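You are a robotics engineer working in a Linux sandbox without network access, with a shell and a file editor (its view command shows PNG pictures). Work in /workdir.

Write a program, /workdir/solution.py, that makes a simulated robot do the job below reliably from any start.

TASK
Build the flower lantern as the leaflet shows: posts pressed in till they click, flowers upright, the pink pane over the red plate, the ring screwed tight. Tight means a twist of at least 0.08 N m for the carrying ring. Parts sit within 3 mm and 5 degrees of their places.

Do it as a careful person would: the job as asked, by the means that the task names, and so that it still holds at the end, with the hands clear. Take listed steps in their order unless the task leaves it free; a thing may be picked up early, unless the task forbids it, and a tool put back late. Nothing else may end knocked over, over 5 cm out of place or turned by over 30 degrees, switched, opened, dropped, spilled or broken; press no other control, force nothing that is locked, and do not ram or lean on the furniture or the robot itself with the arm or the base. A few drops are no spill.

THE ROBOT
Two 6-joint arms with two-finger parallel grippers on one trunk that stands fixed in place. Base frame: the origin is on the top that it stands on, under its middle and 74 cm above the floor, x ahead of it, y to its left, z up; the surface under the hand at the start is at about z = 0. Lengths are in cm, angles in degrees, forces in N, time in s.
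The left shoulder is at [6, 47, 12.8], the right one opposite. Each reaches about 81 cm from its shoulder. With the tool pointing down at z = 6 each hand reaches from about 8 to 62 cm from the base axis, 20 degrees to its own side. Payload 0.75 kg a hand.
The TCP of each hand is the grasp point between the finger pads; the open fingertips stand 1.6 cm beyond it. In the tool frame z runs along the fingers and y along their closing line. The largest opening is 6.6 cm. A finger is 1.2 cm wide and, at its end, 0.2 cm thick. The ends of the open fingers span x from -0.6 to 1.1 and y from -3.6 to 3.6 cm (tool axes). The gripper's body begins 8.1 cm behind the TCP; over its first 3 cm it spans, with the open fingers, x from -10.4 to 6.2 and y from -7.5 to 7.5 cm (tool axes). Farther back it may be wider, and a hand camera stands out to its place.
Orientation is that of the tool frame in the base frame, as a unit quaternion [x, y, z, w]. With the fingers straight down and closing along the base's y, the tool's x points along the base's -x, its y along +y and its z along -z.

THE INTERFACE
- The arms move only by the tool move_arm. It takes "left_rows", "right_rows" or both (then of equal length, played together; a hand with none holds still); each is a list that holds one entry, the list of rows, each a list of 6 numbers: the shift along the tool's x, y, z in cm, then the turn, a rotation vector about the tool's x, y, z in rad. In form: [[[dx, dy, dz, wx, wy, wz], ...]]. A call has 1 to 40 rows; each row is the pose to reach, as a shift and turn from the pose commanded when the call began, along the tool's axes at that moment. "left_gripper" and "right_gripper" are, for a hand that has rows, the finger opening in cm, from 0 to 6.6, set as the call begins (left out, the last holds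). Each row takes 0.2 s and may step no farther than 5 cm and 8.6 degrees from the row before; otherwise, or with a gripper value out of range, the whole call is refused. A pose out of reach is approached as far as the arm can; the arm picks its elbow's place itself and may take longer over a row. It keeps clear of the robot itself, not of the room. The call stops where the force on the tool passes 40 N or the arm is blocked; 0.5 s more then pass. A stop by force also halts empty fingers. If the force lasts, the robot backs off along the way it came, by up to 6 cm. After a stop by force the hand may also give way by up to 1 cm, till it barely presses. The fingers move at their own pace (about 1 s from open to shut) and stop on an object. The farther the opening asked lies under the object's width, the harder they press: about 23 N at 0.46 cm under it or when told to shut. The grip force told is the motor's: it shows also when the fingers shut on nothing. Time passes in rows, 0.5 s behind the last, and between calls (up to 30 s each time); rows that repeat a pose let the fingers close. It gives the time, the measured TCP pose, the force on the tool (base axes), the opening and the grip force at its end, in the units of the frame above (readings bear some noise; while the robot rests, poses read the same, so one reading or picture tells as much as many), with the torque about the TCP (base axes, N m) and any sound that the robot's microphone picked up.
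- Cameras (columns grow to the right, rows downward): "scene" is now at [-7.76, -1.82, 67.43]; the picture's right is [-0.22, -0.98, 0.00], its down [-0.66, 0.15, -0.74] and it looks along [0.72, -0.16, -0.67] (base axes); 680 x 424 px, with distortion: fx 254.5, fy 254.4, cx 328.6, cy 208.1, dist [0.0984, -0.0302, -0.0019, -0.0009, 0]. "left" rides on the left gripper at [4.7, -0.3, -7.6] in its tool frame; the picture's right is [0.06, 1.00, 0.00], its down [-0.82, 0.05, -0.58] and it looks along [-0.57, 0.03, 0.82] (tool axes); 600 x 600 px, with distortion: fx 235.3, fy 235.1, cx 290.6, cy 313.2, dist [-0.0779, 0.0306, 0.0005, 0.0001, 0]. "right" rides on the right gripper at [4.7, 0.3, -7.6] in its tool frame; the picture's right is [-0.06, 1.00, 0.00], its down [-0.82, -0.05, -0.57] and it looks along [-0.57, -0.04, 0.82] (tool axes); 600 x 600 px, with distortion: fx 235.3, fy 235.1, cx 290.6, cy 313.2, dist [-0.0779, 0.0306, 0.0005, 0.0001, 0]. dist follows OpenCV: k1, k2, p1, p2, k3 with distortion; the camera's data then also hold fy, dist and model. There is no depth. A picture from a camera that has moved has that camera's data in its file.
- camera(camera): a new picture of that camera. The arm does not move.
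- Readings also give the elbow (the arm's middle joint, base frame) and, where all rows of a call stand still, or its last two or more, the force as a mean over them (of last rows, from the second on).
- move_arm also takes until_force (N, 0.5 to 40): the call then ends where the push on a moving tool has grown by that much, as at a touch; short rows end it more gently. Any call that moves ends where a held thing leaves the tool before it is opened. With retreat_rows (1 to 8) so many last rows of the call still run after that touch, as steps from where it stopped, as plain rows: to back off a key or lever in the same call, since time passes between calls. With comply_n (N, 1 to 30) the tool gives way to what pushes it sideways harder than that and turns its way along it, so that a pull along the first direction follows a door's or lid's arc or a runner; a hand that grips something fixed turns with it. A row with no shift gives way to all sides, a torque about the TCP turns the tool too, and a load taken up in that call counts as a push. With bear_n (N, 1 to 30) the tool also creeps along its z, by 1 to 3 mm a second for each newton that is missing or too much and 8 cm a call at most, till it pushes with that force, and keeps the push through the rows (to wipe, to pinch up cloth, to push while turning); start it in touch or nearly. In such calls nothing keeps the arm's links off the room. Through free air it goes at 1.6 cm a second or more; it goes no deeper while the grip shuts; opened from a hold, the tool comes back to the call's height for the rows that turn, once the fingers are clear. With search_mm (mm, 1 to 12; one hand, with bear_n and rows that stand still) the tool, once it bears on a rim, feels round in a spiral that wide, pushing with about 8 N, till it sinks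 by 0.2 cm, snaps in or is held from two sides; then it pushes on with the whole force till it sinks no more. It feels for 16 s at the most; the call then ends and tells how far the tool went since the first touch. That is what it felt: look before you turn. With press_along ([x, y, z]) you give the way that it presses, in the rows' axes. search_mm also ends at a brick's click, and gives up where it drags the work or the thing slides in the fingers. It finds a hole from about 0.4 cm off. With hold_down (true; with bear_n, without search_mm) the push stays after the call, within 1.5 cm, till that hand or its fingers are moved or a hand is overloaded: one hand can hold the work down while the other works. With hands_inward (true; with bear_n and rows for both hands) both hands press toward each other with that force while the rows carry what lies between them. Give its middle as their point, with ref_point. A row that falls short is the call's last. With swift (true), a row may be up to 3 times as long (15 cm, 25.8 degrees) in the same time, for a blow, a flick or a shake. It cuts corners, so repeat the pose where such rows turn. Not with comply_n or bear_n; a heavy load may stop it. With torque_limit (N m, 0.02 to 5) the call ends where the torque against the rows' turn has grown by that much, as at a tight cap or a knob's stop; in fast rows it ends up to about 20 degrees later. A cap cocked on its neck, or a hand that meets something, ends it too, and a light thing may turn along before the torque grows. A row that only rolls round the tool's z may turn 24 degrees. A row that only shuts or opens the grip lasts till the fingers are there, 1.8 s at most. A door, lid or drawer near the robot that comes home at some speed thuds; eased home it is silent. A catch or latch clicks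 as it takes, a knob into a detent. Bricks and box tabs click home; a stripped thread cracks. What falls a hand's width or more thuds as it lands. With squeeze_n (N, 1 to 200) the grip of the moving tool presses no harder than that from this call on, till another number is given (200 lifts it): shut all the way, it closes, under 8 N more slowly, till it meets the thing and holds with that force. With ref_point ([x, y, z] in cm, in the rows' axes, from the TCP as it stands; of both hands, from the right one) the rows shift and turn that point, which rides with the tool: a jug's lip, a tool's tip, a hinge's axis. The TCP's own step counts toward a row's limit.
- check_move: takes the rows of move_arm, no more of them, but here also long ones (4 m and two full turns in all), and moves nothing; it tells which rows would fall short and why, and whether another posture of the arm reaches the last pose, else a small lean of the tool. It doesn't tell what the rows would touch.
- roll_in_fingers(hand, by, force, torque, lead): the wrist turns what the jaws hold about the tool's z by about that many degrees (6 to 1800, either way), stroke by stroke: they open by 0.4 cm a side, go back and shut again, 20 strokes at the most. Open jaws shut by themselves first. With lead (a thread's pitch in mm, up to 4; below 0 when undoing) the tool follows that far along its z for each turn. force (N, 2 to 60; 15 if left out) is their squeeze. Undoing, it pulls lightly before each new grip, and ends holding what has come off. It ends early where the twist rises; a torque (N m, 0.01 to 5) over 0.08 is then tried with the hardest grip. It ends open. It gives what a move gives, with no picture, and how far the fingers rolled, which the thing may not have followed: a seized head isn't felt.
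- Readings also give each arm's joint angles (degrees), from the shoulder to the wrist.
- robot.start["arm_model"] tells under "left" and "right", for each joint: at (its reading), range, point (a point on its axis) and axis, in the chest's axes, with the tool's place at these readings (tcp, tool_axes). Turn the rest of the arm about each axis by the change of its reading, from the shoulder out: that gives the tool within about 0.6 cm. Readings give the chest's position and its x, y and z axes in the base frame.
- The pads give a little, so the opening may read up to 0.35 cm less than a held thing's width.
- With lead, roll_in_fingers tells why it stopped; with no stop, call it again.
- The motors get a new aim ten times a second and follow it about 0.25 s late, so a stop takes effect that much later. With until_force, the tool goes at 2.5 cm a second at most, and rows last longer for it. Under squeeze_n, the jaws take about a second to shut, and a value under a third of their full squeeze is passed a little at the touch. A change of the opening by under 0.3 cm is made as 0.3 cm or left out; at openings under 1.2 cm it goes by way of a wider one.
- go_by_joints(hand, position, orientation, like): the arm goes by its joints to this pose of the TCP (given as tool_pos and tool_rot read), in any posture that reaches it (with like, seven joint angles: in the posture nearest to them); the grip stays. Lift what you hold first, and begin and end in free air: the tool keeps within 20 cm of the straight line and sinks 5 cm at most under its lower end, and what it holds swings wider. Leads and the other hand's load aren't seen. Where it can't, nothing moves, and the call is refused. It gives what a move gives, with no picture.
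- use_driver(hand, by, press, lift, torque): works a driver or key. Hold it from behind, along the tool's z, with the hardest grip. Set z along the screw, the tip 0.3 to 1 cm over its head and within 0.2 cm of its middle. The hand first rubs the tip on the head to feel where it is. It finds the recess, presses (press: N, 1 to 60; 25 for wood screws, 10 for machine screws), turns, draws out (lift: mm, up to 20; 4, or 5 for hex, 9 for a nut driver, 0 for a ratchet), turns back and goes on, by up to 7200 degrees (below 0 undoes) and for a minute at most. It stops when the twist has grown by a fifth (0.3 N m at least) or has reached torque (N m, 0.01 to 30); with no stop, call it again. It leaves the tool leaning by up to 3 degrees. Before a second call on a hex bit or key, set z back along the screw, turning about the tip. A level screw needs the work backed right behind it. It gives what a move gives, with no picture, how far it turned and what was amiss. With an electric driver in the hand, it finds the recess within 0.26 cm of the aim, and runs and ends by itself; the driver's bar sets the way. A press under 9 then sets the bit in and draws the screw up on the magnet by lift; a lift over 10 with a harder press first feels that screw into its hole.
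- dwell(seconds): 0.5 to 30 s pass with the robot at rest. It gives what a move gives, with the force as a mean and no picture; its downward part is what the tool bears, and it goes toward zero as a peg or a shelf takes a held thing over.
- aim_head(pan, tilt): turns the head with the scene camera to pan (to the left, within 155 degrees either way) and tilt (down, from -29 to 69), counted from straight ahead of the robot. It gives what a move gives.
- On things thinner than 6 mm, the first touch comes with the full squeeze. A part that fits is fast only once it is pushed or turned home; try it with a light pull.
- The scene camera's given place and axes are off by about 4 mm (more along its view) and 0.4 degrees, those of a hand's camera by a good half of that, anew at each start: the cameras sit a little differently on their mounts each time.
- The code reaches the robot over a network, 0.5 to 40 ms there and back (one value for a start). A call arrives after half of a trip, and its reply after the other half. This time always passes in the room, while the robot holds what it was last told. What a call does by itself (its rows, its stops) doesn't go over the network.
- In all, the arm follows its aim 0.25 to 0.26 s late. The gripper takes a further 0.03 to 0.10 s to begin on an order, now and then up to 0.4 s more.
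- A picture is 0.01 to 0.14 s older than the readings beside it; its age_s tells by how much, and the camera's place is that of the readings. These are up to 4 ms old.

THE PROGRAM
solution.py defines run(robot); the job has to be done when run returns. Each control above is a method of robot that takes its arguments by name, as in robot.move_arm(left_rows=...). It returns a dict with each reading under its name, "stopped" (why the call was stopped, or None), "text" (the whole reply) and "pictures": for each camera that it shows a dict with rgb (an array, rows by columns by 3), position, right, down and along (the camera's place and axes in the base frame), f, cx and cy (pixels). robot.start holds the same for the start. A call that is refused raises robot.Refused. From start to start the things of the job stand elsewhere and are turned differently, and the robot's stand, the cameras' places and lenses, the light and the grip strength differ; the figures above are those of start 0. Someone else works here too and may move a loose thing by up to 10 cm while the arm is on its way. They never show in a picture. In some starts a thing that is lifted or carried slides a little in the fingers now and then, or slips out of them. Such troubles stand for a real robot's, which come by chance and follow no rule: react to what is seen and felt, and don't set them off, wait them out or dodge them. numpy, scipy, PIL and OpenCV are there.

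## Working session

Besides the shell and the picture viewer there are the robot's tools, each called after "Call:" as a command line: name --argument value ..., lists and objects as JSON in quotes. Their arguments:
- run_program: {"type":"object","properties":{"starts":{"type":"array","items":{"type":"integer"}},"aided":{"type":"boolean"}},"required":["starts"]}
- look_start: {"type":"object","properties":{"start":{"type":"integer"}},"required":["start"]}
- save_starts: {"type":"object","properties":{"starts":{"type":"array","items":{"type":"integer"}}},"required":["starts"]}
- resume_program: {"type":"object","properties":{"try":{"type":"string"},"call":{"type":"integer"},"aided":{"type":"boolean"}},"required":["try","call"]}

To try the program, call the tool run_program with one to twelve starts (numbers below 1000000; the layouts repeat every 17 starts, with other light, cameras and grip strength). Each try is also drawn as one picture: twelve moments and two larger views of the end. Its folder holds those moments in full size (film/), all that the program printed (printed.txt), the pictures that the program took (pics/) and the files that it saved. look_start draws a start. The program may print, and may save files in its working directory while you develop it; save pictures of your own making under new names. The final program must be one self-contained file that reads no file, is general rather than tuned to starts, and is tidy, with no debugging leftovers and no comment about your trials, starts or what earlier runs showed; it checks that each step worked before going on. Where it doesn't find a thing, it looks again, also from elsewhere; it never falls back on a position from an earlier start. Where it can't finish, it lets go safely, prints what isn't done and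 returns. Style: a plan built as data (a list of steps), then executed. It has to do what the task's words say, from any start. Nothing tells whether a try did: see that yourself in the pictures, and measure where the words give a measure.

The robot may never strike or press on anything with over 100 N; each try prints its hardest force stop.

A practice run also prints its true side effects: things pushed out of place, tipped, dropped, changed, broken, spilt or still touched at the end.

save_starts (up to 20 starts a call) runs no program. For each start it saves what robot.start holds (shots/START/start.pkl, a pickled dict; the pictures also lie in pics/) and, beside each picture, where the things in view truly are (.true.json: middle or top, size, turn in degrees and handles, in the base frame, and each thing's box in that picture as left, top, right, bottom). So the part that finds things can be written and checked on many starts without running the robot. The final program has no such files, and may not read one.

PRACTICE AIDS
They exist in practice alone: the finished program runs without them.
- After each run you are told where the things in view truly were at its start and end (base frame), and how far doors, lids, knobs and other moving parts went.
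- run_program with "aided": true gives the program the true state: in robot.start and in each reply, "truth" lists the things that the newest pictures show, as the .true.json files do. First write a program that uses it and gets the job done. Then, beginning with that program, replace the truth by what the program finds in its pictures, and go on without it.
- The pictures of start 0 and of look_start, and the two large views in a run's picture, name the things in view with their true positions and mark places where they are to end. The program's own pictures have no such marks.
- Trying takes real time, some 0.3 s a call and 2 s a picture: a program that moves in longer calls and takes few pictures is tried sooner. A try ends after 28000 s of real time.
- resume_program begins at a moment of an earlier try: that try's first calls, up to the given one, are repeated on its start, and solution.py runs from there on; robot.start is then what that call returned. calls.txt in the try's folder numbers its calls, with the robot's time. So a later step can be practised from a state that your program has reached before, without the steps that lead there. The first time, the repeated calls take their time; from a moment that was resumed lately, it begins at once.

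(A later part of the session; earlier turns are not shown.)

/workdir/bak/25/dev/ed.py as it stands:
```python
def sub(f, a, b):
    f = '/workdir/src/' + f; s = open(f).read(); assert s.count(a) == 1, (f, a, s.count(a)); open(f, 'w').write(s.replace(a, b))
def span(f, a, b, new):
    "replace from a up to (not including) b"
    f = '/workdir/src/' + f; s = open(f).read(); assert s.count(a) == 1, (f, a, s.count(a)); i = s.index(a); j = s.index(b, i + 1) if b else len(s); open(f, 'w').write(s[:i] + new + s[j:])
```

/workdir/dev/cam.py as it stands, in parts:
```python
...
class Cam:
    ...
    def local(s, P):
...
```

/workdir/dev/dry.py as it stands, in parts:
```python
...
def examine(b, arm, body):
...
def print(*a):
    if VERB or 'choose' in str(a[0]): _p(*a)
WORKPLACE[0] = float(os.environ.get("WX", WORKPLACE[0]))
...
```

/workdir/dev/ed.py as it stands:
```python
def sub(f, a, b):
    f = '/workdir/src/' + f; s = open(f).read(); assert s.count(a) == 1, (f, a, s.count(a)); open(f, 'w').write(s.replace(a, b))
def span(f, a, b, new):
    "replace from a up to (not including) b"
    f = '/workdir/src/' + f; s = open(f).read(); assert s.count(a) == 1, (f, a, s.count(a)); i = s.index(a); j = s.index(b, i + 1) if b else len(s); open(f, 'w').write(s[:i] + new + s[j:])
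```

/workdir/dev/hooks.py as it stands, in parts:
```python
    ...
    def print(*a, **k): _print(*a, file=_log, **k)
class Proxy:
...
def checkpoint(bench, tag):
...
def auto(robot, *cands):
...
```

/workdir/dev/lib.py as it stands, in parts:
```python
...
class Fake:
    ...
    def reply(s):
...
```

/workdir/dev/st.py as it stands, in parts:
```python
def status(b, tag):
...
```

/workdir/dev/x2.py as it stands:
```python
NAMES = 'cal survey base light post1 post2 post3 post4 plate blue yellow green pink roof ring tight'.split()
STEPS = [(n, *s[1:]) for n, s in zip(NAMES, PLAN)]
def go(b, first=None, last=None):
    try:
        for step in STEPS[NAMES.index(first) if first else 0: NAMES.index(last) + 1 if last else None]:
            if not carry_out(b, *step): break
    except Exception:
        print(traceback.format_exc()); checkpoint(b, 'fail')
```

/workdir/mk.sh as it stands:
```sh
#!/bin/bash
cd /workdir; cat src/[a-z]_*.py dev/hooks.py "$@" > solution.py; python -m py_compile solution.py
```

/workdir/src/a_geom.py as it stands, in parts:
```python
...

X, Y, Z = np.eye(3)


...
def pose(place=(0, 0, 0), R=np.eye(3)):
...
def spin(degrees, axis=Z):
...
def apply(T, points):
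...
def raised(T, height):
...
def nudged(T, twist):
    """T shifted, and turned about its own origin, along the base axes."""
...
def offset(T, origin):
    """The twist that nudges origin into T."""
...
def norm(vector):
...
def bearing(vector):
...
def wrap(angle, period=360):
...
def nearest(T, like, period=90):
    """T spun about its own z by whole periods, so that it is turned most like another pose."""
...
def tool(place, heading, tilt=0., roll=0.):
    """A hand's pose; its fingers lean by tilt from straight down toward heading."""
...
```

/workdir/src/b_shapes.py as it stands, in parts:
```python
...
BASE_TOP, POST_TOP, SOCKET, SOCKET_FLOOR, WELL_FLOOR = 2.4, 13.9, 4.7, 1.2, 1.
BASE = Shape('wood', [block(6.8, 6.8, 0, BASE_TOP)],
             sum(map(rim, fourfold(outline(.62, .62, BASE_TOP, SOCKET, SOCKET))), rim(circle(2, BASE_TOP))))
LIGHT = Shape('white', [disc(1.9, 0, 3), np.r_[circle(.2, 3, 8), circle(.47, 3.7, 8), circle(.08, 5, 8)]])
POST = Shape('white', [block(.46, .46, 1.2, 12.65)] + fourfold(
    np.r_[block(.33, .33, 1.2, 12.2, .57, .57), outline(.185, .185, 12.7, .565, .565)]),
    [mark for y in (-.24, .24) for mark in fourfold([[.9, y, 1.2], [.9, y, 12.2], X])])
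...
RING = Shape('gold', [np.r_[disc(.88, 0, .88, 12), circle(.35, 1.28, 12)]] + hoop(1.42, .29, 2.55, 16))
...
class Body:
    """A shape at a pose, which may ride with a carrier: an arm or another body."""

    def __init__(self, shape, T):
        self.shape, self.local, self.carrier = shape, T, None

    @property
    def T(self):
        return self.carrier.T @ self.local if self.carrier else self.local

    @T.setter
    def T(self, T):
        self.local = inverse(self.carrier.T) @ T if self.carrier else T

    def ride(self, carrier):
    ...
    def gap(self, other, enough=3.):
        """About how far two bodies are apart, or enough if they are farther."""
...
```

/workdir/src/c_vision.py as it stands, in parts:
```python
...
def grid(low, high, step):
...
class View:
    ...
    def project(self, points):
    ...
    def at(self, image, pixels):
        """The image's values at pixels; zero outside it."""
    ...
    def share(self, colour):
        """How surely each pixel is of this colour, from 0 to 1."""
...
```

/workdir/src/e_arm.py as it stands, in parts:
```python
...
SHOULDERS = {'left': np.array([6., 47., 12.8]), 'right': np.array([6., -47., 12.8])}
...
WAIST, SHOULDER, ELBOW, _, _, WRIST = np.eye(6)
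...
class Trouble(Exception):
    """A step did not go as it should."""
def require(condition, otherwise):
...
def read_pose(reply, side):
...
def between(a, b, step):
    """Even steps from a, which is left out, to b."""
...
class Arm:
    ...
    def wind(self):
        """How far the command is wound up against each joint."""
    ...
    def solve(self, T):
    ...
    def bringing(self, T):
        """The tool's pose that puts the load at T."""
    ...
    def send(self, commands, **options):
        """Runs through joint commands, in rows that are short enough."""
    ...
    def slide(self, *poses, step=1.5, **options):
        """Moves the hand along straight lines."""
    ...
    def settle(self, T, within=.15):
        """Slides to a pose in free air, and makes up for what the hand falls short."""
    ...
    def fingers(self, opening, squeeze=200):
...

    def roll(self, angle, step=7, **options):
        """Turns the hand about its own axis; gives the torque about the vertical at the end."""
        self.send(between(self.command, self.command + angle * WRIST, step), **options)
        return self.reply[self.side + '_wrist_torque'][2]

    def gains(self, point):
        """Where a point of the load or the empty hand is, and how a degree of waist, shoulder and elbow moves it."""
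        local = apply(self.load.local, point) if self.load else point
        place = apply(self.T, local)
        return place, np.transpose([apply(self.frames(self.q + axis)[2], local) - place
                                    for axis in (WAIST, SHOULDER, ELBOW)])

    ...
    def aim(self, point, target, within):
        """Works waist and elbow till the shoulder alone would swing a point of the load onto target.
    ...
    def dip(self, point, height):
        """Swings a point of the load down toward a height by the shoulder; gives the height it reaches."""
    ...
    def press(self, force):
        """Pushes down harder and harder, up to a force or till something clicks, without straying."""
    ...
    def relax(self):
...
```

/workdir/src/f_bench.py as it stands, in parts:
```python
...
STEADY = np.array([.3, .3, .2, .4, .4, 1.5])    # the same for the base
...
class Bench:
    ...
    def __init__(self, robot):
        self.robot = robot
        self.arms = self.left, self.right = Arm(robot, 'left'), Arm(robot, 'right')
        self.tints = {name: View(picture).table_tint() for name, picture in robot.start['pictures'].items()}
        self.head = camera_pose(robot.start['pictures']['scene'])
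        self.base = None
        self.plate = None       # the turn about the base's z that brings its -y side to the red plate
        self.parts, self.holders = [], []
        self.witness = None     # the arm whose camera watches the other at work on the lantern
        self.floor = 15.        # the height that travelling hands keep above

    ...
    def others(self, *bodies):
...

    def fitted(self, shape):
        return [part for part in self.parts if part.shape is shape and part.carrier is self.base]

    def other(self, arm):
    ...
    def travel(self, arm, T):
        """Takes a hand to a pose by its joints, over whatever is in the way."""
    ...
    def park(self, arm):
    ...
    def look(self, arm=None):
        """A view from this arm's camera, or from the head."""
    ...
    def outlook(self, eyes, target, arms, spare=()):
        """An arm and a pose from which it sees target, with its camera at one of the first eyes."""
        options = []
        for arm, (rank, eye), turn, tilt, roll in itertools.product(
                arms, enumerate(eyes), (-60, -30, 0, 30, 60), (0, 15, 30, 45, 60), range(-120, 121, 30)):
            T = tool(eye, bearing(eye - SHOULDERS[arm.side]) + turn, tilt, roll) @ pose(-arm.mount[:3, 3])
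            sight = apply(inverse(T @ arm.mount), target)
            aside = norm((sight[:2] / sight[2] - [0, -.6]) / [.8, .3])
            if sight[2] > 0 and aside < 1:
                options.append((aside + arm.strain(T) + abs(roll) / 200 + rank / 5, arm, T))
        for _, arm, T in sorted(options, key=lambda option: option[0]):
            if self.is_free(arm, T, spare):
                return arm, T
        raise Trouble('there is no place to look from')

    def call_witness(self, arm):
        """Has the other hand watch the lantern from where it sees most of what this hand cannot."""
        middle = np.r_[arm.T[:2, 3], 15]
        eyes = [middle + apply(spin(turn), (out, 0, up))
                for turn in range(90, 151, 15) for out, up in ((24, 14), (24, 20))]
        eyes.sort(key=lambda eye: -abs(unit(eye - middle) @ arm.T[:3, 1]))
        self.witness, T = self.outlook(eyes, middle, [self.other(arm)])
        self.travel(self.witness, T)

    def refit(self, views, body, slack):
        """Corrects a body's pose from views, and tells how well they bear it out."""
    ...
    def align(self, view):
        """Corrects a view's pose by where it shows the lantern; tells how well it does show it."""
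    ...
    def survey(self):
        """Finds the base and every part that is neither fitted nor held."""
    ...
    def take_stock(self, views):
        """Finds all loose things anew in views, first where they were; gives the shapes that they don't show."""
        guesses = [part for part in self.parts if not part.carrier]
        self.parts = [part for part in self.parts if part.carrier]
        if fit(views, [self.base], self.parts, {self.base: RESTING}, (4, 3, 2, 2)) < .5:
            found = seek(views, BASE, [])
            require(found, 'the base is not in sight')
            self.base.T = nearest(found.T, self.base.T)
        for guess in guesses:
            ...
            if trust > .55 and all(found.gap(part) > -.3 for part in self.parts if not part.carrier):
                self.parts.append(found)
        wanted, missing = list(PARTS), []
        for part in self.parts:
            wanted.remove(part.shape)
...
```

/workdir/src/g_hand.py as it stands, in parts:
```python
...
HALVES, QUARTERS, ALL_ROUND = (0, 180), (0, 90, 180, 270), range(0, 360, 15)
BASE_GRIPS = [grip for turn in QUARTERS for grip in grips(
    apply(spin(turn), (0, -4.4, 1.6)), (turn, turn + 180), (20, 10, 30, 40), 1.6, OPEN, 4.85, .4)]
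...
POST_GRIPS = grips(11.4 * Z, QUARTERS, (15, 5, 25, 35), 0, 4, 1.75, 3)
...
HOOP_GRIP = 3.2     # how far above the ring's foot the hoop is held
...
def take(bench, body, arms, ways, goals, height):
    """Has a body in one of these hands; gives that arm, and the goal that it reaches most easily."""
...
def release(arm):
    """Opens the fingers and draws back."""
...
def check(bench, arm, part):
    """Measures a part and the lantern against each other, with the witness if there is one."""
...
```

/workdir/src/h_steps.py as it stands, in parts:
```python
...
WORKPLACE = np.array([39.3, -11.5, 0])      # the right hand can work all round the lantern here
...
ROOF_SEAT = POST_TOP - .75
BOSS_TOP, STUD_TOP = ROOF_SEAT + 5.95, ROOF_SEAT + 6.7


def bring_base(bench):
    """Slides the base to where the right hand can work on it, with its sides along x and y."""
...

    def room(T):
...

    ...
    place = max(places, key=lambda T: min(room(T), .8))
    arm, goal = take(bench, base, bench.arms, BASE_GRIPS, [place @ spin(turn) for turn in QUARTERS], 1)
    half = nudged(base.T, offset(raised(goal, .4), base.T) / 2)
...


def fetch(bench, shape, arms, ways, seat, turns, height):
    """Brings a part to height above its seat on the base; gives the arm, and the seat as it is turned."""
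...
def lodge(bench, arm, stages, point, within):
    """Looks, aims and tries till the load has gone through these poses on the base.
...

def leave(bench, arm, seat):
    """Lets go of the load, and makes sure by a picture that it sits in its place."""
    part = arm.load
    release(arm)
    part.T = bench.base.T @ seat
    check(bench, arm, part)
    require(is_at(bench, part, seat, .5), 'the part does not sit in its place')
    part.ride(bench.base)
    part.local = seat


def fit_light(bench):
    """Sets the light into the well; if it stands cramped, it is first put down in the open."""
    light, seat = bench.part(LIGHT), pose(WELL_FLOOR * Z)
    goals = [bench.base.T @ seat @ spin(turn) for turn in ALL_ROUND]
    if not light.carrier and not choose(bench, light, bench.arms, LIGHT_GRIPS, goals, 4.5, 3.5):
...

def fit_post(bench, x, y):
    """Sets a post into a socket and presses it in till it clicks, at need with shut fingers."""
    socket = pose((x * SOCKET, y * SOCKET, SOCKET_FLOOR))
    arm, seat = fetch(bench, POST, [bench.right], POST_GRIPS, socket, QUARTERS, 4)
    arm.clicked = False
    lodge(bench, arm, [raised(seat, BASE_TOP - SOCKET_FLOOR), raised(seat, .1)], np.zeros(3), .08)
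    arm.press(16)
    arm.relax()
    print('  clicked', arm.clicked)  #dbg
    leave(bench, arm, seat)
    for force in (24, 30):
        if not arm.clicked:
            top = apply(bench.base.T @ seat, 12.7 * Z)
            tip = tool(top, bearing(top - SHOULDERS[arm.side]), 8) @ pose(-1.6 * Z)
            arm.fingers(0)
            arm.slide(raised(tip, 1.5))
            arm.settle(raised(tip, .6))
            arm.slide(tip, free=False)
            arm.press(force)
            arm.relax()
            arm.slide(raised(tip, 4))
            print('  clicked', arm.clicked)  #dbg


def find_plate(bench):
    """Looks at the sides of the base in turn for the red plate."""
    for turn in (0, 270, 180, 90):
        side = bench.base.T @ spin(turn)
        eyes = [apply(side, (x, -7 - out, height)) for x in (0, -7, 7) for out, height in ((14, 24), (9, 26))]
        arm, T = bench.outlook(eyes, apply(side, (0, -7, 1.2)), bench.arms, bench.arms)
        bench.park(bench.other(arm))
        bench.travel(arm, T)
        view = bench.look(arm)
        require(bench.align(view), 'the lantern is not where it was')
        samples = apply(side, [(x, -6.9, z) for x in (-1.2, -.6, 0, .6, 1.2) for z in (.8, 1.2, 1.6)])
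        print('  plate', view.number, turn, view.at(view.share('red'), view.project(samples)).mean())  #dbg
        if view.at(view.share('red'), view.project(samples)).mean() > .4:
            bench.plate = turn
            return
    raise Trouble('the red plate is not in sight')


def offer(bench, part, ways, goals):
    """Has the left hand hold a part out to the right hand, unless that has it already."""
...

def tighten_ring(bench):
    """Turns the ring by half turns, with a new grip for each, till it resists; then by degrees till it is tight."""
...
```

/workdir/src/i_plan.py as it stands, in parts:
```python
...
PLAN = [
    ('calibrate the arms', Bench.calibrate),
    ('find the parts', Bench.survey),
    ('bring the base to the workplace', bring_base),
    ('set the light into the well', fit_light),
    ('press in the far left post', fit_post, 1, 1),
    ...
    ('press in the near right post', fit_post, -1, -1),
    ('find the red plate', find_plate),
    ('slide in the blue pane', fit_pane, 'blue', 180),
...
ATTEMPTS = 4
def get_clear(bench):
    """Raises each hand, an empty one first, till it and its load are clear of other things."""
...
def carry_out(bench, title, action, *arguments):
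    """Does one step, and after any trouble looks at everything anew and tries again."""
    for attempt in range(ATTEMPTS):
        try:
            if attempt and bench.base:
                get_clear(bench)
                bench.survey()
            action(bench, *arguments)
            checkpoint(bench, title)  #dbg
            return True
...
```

```bash
cd /workdir && cat > dev/t.py <<'EOF'
exec(open('/workdir/dev/ed.py').read())
span('e_arm.py', "    def roll(self", "    def gains(self", '''    def roll(self, angle, step=7, **options):
        """Turns the hand about its own axis; gives the torque that then resists a clockwise turn."""
        goal = self.command + angle * WRIST
        self.send(between(self.command, goal, step) + [goal] * 2, **options)
        return -read_pose(self.reply, self.side)[:3, 2] @ self.reply[self.side + '_wrist_torque']

''')
sub('b_shapes.py', '''    """A shape at a pose, which may ride with a carrier: an arm or another body."""

    def __init__(self, shape, T):
        self.shape, self.local, self.carrier = shape, T, None
''', '''    """A shape at a pose, which may ride with a carrier: an arm or another body."""

    def __init__(self, shape, T):
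        self.shape, self.local, self.carrier = shape, T, None
        self.seat = None        # the pose on the base at which a hand has left it
''')
sub('f_bench.py', '''    def fitted(self, shape):
        return [part for part in self.parts if part.shape is shape and part.carrier is self.base]
''', '''    def fitted(self, shape=None):
        return [part for part in self.parts if shape in (None, part.shape) and part.carrier is self.base]

    def accept(self, part):
        """Counts a part as fitted if it is found down in the seat where it was left; tells whether it is."""
        error = offset(part.T, self.base.T @ part.seat)
        print('  accept', error)  #dbg
        if norm(error[:2]) < .8 and -.8 < error[2] < .45 and norm(error[3:5]) < 6:
            part.ride(self.base)
            part.local = part.seat
        return part.carrier is self.base
''')
sub('f_bench.py', '''        self.parts, self.holders = [], []
''', '''        self.parts, self.holders = [], []
        self.clicks = {}        # for each socket, whether its post has clicked
''')
sub('f_bench.py', '''                self.parts.append(found)
        wanted''', '''                guess.T = found.T
                self.parts.append(guess)
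                if guess.seat is not None:
                    self.accept(guess)
        wanted''')
span('h_steps.py', "def leave(", "def fit_light(", '''def leave(bench, arm, seat):
    """Lets go of the load, and makes sure by a picture that it sits in its place."""
    part = arm.load
    release(arm)
    part.T, part.seat = bench.base.T @ seat, seat
    check(bench, arm, part)
    require(bench.accept(part), 'the part does not sit in its place')


''')
span('h_steps.py', "def fit_post(", "def offer(", '''def fit_post(bench, x, y):
    """Sets a post into a socket and presses it in."""
    socket = pose((x * SOCKET, y * SOCKET, SOCKET_FLOOR))
    arm, seat = fetch(bench, POST, [bench.right], POST_GRIPS, socket, QUARTERS, 4)
    arm.clicked = False
    lodge(bench, arm, [raised(seat, BASE_TOP - SOCKET_FLOOR), raised(seat, .1)], np.zeros(3), .08)
    arm.press(16)
    arm.relax()
    print('  clicked', arm.clicked)  #dbg
    bench.clicks[x, y] = arm.clicked
    leave(bench, arm, seat)


def press_posts(bench):
    """Presses with shut fingers on each post that has not clicked yet."""
    arm = bench.right
    for (x, y), force in itertools.product(bench.clicks, (24, 30)):
        if not bench.clicks[x, y]:
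            top = apply(bench.base.T, (x * SOCKET, y * SOCKET, POST_TOP))
            tip = tool(top, bearing(top - SHOULDERS[arm.side]), 8) @ pose(-1.6 * Z)
            bench.travel(arm, raised(tip, 4))
            arm.fingers(0)
            arm.clicked = False
            arm.settle(raised(tip, .6))
            arm.slide(tip, free=False)
            arm.press(force)
            arm.relax()
            bench.clicks[x, y] = arm.clicked
            print('  clicked', arm.clicked)  #dbg
            arm.slide(raised(tip, 4))
    if not all(bench.clicks.values()):
        print('A post stands in its socket and is pressed hard, but no click was heard.')


def find_plate(bench):
    """Looks at the sides of the base in turn for the red plate; one side may be out of sight."""
    unseen = []
    for turn in (0, 270, 180, 90):
        side = bench.base.T @ spin(turn)
        eyes = [apply(side, (x, -7 - out, height)) for x in (0, -7, 7) for out, height in ((14, 24), (9, 26))]
        outlook = bench.outlook(eyes, apply(side, (0, -7, 1.2)), bench.arms, bench.arms)
        if not outlook:
            unseen.append(turn)
            continue
        arm, T = outlook
        bench.park(bench.other(arm))
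        bench.travel(arm, T)
        view = bench.look(arm)
        require(bench.align(view), 'the lantern is not where it was')
        samples = apply(side, [(x, -6.9, z) for x in (-1.2, -.6, 0, .6, 1.2) for z in (.8, 1.2, 1.6)])
        print('  plate', view.number, turn, view.at(view.share('red'), view.project(samples)).mean())  #dbg
        if view.at(view.share('red'), view.project(samples)).mean() > .4:
            bench.plate = turn
            return
    require(len(unseen) == 1, 'the red plate is not in sight')
    bench.plate = unseen[0]


''')
sub('f_bench.py', '''        """An arm and a pose from which it sees target, with its camera at one of the first eyes."""''',
 '''        """An arm and a pose from which it sees target, with its camera at one of the first eyes, or None."""''')
sub('f_bench.py', '''                return arm, T
        raise Trouble('there is no place to look from')
''', '''                return arm, T
''')
sub('f_bench.py', '''        self.witness, T = self.outlook(eyes, middle, [self.other(arm)])
''', '''        outlook = self.outlook(eyes, middle, [self.other(arm)])
        require(outlook, 'there is no place to watch from')
        self.witness, T = outlook
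''')
span('h_steps.py', "def tighten_ring(", None, '''def grip_ring(bench, arm, ring):
    """Takes the ring on its stud by the hoop, with the wrist turned back, and bears down on it lightly."""
    heading = arm.q[0] + 70
    hand = tool(apply(ring.T, HOOP_GRIP * Z), heading + wrap(bearing(ring.T[:3, 0]) - heading, 180))
    arm.fingers(5)
    if norm(offset(hand, arm.T)[:3]) > 1.5:
        bench.travel(arm, raised(hand, 4))
    arm.roll(arm.solve(hand)[5] - arm.q[5])
    require(bench.refit([bench.look(arm)], bench.base, STEADY), 'the lantern is not where it was')
    hand[:3, 3] = apply(ring.T, HOOP_GRIP * Z)
    if norm(offset(hand, arm.T) / [.3, .3, .3, 1.5, 1.5, 5]) > 1:
        arm.settle(hand)
    arm.aim(ORIGIN, hand[:3, 3], .1)
    arm.fingers(0, 16)
    print('  regrip', offset(arm.T, hand), arm.gap)  #dbg
    require(.1 < arm.gap < .8, 'the fingers have missed the ring')
    arm.dip(ORIGIN, arm.T[2, 3] - .3)


def draw_tight(arm, friction):
    """Turns the ring on by small steps; tells whether it then bears the twist that makes it tight."""
    arm.dip(ORIGIN, arm.T[2, 3] - .5)
    twists = [0]
    while len(twists) < 12 and min(twists[-2:]) < 2 * TIGHT:
        twists.append(arm.roll(1.5) - friction)
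        print('    twist %.2f wind %.2f q %.1f' % (twists[-1], arm.wind[5], arm.q[5]), arm.T[2, 3])  #dbg
    return np.mean(twists[-2:]) > 1.4 * TIGHT


def tighten_ring(bench):
    """Turns the ring by half turns, with a new grip for each, till it is tight."""
    arm, (ring,) = bench.right, bench.fitted(RING)
    bench.park(bench.left)
    frictions, tight = [.03], False
    for _ in range(20):
        grip_ring(bench, arm, ring)
        start = arm.q[5]
        frictions.append(arm.roll(180, 5, torque_limit=.07))
        print('  turned %.0f twist %.2f' % (arm.q[5] - start, frictions[-1]), arm.wind, arm.T[:3, 3])  #dbg
        if arm.reply['stopped'] or frictions[-1] > 1.5 * TIGHT:
            tight = draw_tight(arm, max(0, np.median(frictions[:-1])))
        ring.local = ring.local @ spin(start - arm.q[5])
        arm.relax()
        arm.fingers(5)
        if tight:
            break
    arm.slide(raised(arm.T, 4))
    require(tight, 'the ring does not get tight')
    bench.call_witness(arm)
    ring.ride(None)
    ring.seat = pose(BOSS_TOP * Z)
    check(bench, arm, ring)
    ring.ride(bench.base)
''')
sub('h_steps.py', "BOSS_TOP, STUD_TOP = ROOF_SEAT + 5.95, ROOF_SEAT + 6.7\n", "BOSS_TOP, STUD_TOP = ROOF_SEAT + 5.95, ROOF_SEAT + 6.7\nTIGHT = .08     # N m\n")
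sub('a_geom.py', "X, Y, Z = np.eye(3)\n", "ORIGIN = np.zeros(3)\nX, Y, Z = np.eye(3)\n")
sub('i_plan.py', '''    ('find the red plate', find_plate),''', '''    ('see that all posts have clicked', press_posts),
    ('find the red plate', find_plate),''')
sub('i_plan.py', '''    for attempt in range(ATTEMPTS):
        try:
            if attempt and bench.base:
                get_clear(bench)
                bench.survey()
            action(bench, *arguments)
''', '''    fitted = len(bench.fitted())
    for attempt in range(ATTEMPTS):
        try:
            if attempt and bench.base:
                get_clear(bench)
                bench.survey()
            if len(bench.fitted()) <= fitted:
                action(bench, *arguments)
''')
EOF
python dev/t.py && sed -i 's/post4 plate/post4 press plate/' dev/x2.py && sed -i 's/np.zeros(3), \.\([0-9]*\))$/ORIGIN, .\1)/' src/h_steps.py && grep -n "zeros(3)" src/*.py
```

```text
src/a_geom.py:19:ORIGIN = np.zeros(3)
src/e_arm.py:189:        last = np.zeros(3)
src/h_steps.py:202:    ring, base, nut = bench.part(RING), bench.base, np.zeros(3)
```

```bash
cd /workdir && cat > dev/t.py <<'EOF'
exec(open('/workdir/dev/ed.py').read())
sub('h_steps.py', '''    ring.ride(None)
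    ring.seat = pose(BOSS_TOP * Z)
    check(bench, arm, ring)
    ring.ride(bench.base)
''', '''    check(bench, arm, ring)
    print('  ring height', ring.local[:3, 3] - BOSS_TOP * Z)  #dbg
    require(ring.local[2, 3] < BOSS_TOP + .3, 'the ring is tight but not down on the roof')
''')
sub('h_steps.py', "ring, base, nut = bench.part(RING), bench.base, np.zeros(3)", "ring, base, nut = bench.part(RING), bench.base, ORIGIN")
sub('h_steps.py', "    arm, goal = take(bench, base, bench.arms, BASE_GRIPS,", "    print('  place', place[:3, 3], room(place), [round(room(pose(WORKPLACE + s * X)), 1) for s in (-2, -1, 0, 1, 2)])  #dbg\n    arm, goal = take(bench, base, bench.arms, BASE_GRIPS,")
sub('../dev/dry.py', "'choose' in str(a[0])", "'choose' in str(a[0]) or 'place' in str(a[0])")
EOF
python dev/t.py && S=base python dev/dry.py 0 1 2 3 4 5 6 7 8 9 10 11 12 13 14 15 16 | grep -E "start|place|TROU"
```

```text
start 0
  place [ 39.3 -11.5   0. ] 1.0 [1.0, 1.0, 1.0, 1.0, 1.0]
start 1
  place [ 39.3 -11.5   0. ] 1.0 [1.0, 1.0, 1.0, 1.0, 1.0]
start 2
  place [ 39.3 -10.5   0. ] 1.0 [np.float64(0.6), np.float64(0.6), np.float64(0.6), np.float64(0.6), np.float64(0.7)]
start 3
  place [ 39.3 -11.5   0. ] 1.0 [1.0, 1.0, 1.0, 1.0, 1.0]
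start 4
  place [ 39.3 -11.5   0. ] 0.9093860513209462 [np.float64(0.9), np.float64(0.9), np.float64(0.9), np.float64(0.9), np.float64(0.9)]
start 5
  place [ 39.3 -11.5   0. ] 1.0 [1.0, 1.0, 1.0, 1.0, 1.0]
start 6
  place [ 39.3 -10.5   0. ] 1.0 [np.float64(0.7), np.float64(0.7), np.float64(0.7), np.float64(0.7), np.float64(0.7)]
start 7
  place [ 39.3 -10.5   0. ] 1.0 [np.float64(0.3), np.float64(0.3), np.float64(0.3), np.float64(0.3), np.float64(0.4)]
start 8
  place [ 39.3 -11.5   0. ] 1.0 [1.0, 1.0, 1.0, 1.0, 1.0]
start 9
  place [ 39.3 -11.5   0. ] 1.0 [1.0, 1.0, 1.0, 1.0, 1.0]
start 10
  place [ 39.3 -11.5   0. ] 1.0 [1.0, 1.0, 1.0, 1.0, 1.0]
start 11
  place [ 39.3 -10.5   0. ] 1.0 [np.float64(0.6), np.float64(0.6), np.float64(0.6), np.float64(0.6), np.float64(0.6)]
start 12
  place [ 39.3 -11.5   0. ] 1.0 [1.0, 1.0, 1.0, 1.0, 1.0]
start 13
  place [ 39.3 -10.5   0. ] 1.0 [np.float64(0.4), np.float64(0.4), np.float64(0.4), np.float64(0.4), np.float64(0.4)]
start 14
  place [ 39.3 -11.5   0. ] 1.0 [1.0, 1.0, 1.0, 1.0, 1.0]
start 15
  place [ 39.3 -10.5   0. ] 1.0 [np.float64(0.4), np.float64(0.4), np.float64(0.4), np.float64(0.4), np.float64(0.5)]
start 16
  place [ 39.3 -10.5   0. ] 1.0 [np.float64(0.7), np.float64(0.7), np.float64(0.7), np.float64(0.7), np.float64(0.7)]
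```

```bash
cd /workdir && cat > dev/t.py <<'EOF'
exec(open('/workdir/dev/ed.py').read())
span('h_steps.py', "def bring_base(", "def fetch(", '''def at_workplace(bench):
    error = offset(nearest(bench.base.T, pose()), pose(WORKPLACE))
    return -3.5 < error[0] < 1.8 and abs(error[1]) < 3.5 and norm(error[3:5]) < 3 and abs(error[5]) < 8


def bring_base(bench):
    """Slides the base to where the right hand can work on it, with its sides along x and y."""
    base = bench.base

    def room(T):
        gaps = [Body(BASE, T).gap(other) - (2 if other.shape is LIGHT else 0) for other in bench.others(base)]
        return min(.8, *gaps)

    shifts = sorted(grid((-2, -2), (.1, 2.1), 1).reshape(-1, 3), key=norm)
    place = max((pose(WORKPLACE + shift) for shift in shifts), key=room)
    arms = [arm for arm in bench.arms if arm.load in (None, base)]
    arm, goal = take(bench, base, arms, BASE_GRIPS, [place @ spin(turn) for turn in QUARTERS], 1)
    half = nudged(base.T, offset(raised(goal, .4), base.T) / 2)
    half = max((pose(shift) @ half for shift in (ORIGIN, 2 * Y, -2 * Y, 2 * X, -2 * X)), key=room)
    arm.slide(arm.bringing(half), arm.bringing(raised(goal, .4)), step=1)
    arm.settle(arm.bringing(goal))
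    release(arm)
    examine(bench, arm, base)
    base.T = nearest(base.T, place)
    require(at_workplace(bench), 'the base has not followed')


''')
sub('h_steps.py', '''    light, seat = bench.part(LIGHT), pose(WELL_FLOOR * Z)
''', '''    if not at_workplace(bench):
        bring_base(bench)
    light, seat = bench.part(LIGHT), pose(WELL_FLOOR * Z)
''')
EOF
python dev/t.py && S="base light post1 press plate" python dev/dry.py 0 7 13 | grep -E "start|place|TROU|calls"
cat > dev/r2.py <<'EOF'
Body.seat = None
def run(robot):
    b = auto(robot, ('030_start7', 'ring')); b.clicks = {}
    global ATTEMPTS; ATTEMPTS = 1
    go(b, 'tight', 'tight')
    status(b, 'end')
EOF
./mk.sh dev/x2.py dev/st.py dev/r2.py
```

```text
start 0
base calls 11 rows 42 cpu 0.6
light calls 15 rows 80 cpu 2.9
post1 calls 20 rows 79 cpu 0.6
press calls 25 rows 41 cpu 0.2
  TROUBLE the red plate is not in sight [<FrameSummary file /workdir/src/h_steps.py, line 166 in find_plate>, <FrameSummary file /workdir/src/e_arm.py, line 19 in require>]
plate calls 6 rows 106 cpu 2.3
start 7
base calls 11 rows 50 cpu 0.6
light calls 15 rows 85 cpu 11.9
post1 calls 20 rows 80 cpu 1.0
press calls 25 rows 42 cpu 0.2
  TROUBLE the red plate is not in sight [<FrameSummary file /workdir/src/h_steps.py, line 166 in find_plate>, <FrameSummary file /workdir/src/e_arm.py, line 19 in require>]
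plate calls 6 rows 109 cpu 2.5
start 13
base calls 11 rows 43 cpu 0.9
light calls 14 rows 65 cpu 5.6
post1 calls 19 rows 62 cpu 0.8
press calls 25 rows 42 cpu 0.2
  TROUBLE the red plate is not in sight [<FrameSummary file /workdir/src/h_steps.py, line 166 in find_plate>, <FrameSummary file /workdir/src/e_arm.py, line 19 in require>]
plate calls 6 rows 108 cpu 2.3
```

Call:
resume_program --try "030_start7" --call 475 --aided true

```text
start 7: the program ran to its end; ended at 1048 s after 102 calls; force stops 0; side effects: none; picture: runs/031_start7/film.png
truly, at the start (base frame, cm): lantern base middle [49.9, -3.7, 1.2], turned -155.0 degrees; flameless votive light middle [46.8, 45.3, 2.5], turned 129.0 degrees; blue flower pane middle [43.1, 19.0, 6.5], turned 90.0 degrees; yellow flower pane middle [55.9, 19.0, 6.5], turned 90.0 degrees; green flower pane middle [36.7, 19.0, 6.5], turned 90.0 degrees; pink flower pane middle [49.5, 19.0, 6.5], turned 90.0 degrees; lantern roof middle [52.5, -29.8, 4.3], turned -180.0 degrees; grooved corner post middle [37.3, -40.9, 7.5], turned 87.0 degrees; grooved corner post middle [37.6, -35.3, 7.5], turned 87.0 degrees; grooved corner post middle [38.0, -29.7, 7.5], turned 87.0 degrees; grooved corner post middle [38.3, -24.1, 7.5], turned 87.0 degrees; carrying ring middle [51.0, 31.5, 1.5], turned -114.0 degrees; flower lantern leaflet middle [18.3, -2.3, 13.3], turned 85.0 degrees; post rack board middle [46.8, -33.0, 1.2], turned 87.0 degrees
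truly, at the end (base frame, cm): lantern base middle [40.0, -10.9, 1.2], turned -92.0 degrees; yellow flower pane middle [40.3, -6.2, 8.0], turned -2.0 degrees; pink flower pane middle [35.4, -10.7, 8.0], turned 88.0 degrees; lantern roof middle [40.1, -10.9, 16.6], turned 177.0 degrees; grooved corner post middle [35.3, -15.4, 7.6], turned 89.0 degrees; grooved corner post middle [35.6, -6.0, 7.6], turned 88.0 degrees; grooved corner post middle [44.9, -6.3, 7.6], turned 88.0 degrees; carrying ring middle [40.1, -10.9, 21.4], turned 87.0 degrees; flower lantern leaflet middle [18.3, -2.3, 13.3], turned 85.0 degrees; post rack board middle [46.8, -33.0, 1.2], turned 87.0 degrees; pane rack board middle [46.5, 24.0, 1.4], turned 90.0 degrees
```

```bash
cd /workdir && grep -vE "aim" runs/031_start7/log.txt | tail -40 | cut -c1-230
```

```text
resuming (np.float64(0.35185628484772735), '030_start7', 'ring')
  refit wood [110] [0.93] [-0.04  0.22  0.01  0.12 -0.53 -0.18]
  regrip [-0.15 -0.    0.28  0.28 -0.14  0.45] 0.22
  turned 180 twist 0.05 [ 0.39  1.03 -0.07 -0.09  0.11  0.22] [ 40.53 -10.99  22.96]
  refit wood [111] [0.91] [-0.11 -0.04  0.02 -0.07  0.01  0.05]
  regrip [-0.05  0.08  0.04  0.01  0.06  0.11] 0.22
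  turned 180 twist 0.04 [ 0.48  0.72  0.61  0.13 -0.4   0.35] [ 40.64 -10.92  22.82]
  refit wood [112] [0.94] [ 0.04  0.08 -0.03  0.04 -0.13 -0.04]
  regrip [-0.11 -0.06  0.29 -0.03 -0.03  0.19] 0.24
  turned 180 twist 0.06 [ 0.47  0.86  0.22  0.18 -0.26  0.32] [ 40.56 -10.97  22.96]
  refit wood [113] [0.96] [-0.07 -0.01  0.    0.06  0.1  -0.05]
  regrip [-0.07  0.07  0.35  0.56 -0.38  0.19] 0.24
  turned 180 twist 0.00 [ 0.56  1.09 -0.21  0.22  0.23  0.33] [ 40.57 -11.07  22.99]
  refit wood [114] [0.96] [-0.03 -0.08 -0.01 -0.03  0.05 -0.29]
  regrip [-0.01  0.02 -0.22 -0.4   0.36 -0.17] 0.49
  turned 179 twist -0.01 [ 0.28  1.06 -0.06  0.14 -0.09  0.41] [ 40.52 -10.96  22.46]
  refit wood [115] [0.96] [ 0.01  0.02 -0.01  0.02 -0.08  0.02]
  regrip [-0.1  -0.02  0.36  0.37 -0.16 -0.1 ] 0.27
  turned 180 twist -0.01 [ 0.53  1.05 -0.14  0.21  0.48  0.17] [ 40.57 -11.12  22.98]
  refit wood [116] [0.96] [ 0.02 -0.07  0.02 -0.04  0.14 -0.55]
  regrip [ 0.    0.03  0.05  0.16 -0.31  0.09] 0.24
  turned 180 twist -0.02 [0.31 1.09 0.   0.1  0.12 0.52] [ 40.54 -11.05  22.8 ]
  refit wood [117] [0.93] [ 0.05 -0.02  0.   -0.08 -0.23 -0.12]
  regrip [-0.03  0.21 -0.09  0.17  0.05  0.39] 0.24
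   [564] STOP stopped in row 11 (right hand): the torque grew by the amount asked; the commanded pose is now the measured one
  turned 49 twist 0.04 [0.   1.   0.45 0.   0.   0.  ] [ 40.42 -10.66  22.71]
    twist 0.17 wind 1.02 q -43.4 22.661642762286174
    twist 0.29 wind 1.74 q -42.6 22.667797981860517
  refit wood [118] [0.95] [ 0.36  0.07  0.01 -0.1   0.1  -1.24]
  refit wood [119] [0.81 0.8  0.8 ] [ 0.18 -0.24  0.17 -0.17  0.17 -0.52]
  refit gold [118, 119] [0.86] [ 0.03  0.08 -0.25  0.41 -0.89  2.  ]
  joint 0.86
  rel gold [-0.23 -0.13 20.09] lean 2.3 err [-0.33 -0.13 -0.11] tilt 0 foot [19.2, 23.5] base [40.0, -10.9, 1.2] -92.0
  ring height [0.03 0.08 0.06]
== tight call 575 clock 1046 real 448 cpu 6
end q [ 45.19  33.42  29.94   5.82 112.71 -42.13] wind [ 0.01  0.73  0.13  0.02  0.09 -0.03] F [-7.3, -7.1, -5.4] M [0.07, -0.13, -0.02] [0.03, -0.12, 0.01] gap 5.05 tcp [ 40.48 -10.65  27.7 ]
      ring ([40.1, -10.9, 21.4], 87.0, 0, [19.2, 23.5]) roof ([40.1, -10.9, 16.6], 177.0, 0) base ([40.0, -10.9, 1.2], -92.0)
```

View /workdir/runs/031_start7/film.png

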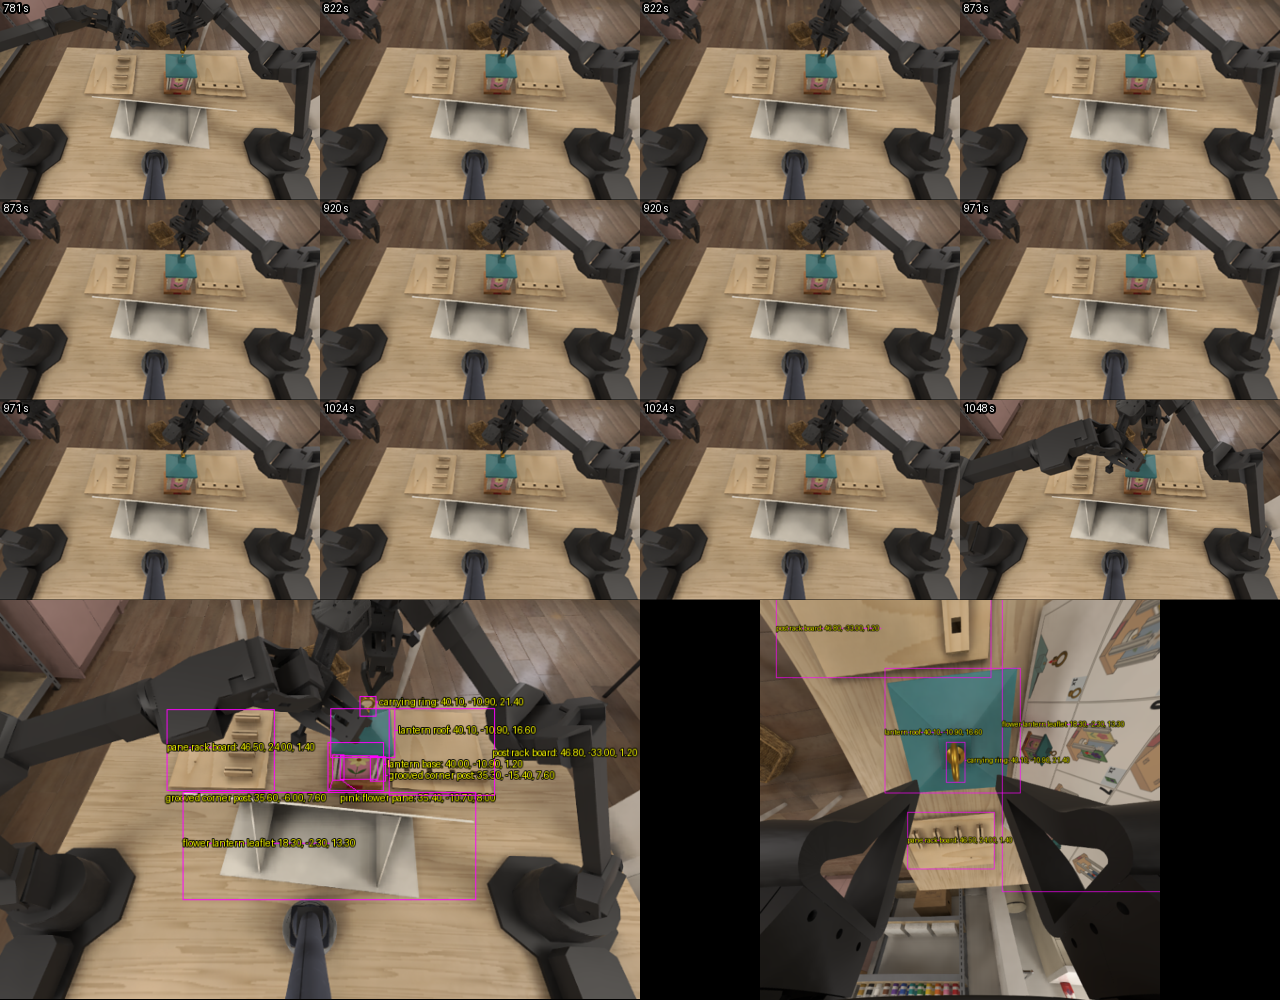

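```bash
cd /workdir && cat > dev/r0.py <<'EOF'
_run = run
def run(robot):
    global _bench
    try: _run(Proxy(robot))
    except Exception: print(traceback.format_exc())
EOF
cat > dev/t.py <<'EOF'
exec(open('/workdir/dev/ed.py').read())
sub('i_plan.py', "checkpoint(bench, title)  #dbg", "checkpoint(bench, NAMES[[s[0] for s in PLAN].index(title)] if title not in NAMES else title)  #dbg")
EOF
python dev/t.py; ./mk.sh dev/x2.py dev/r0.py
```

```text
(no output)
```

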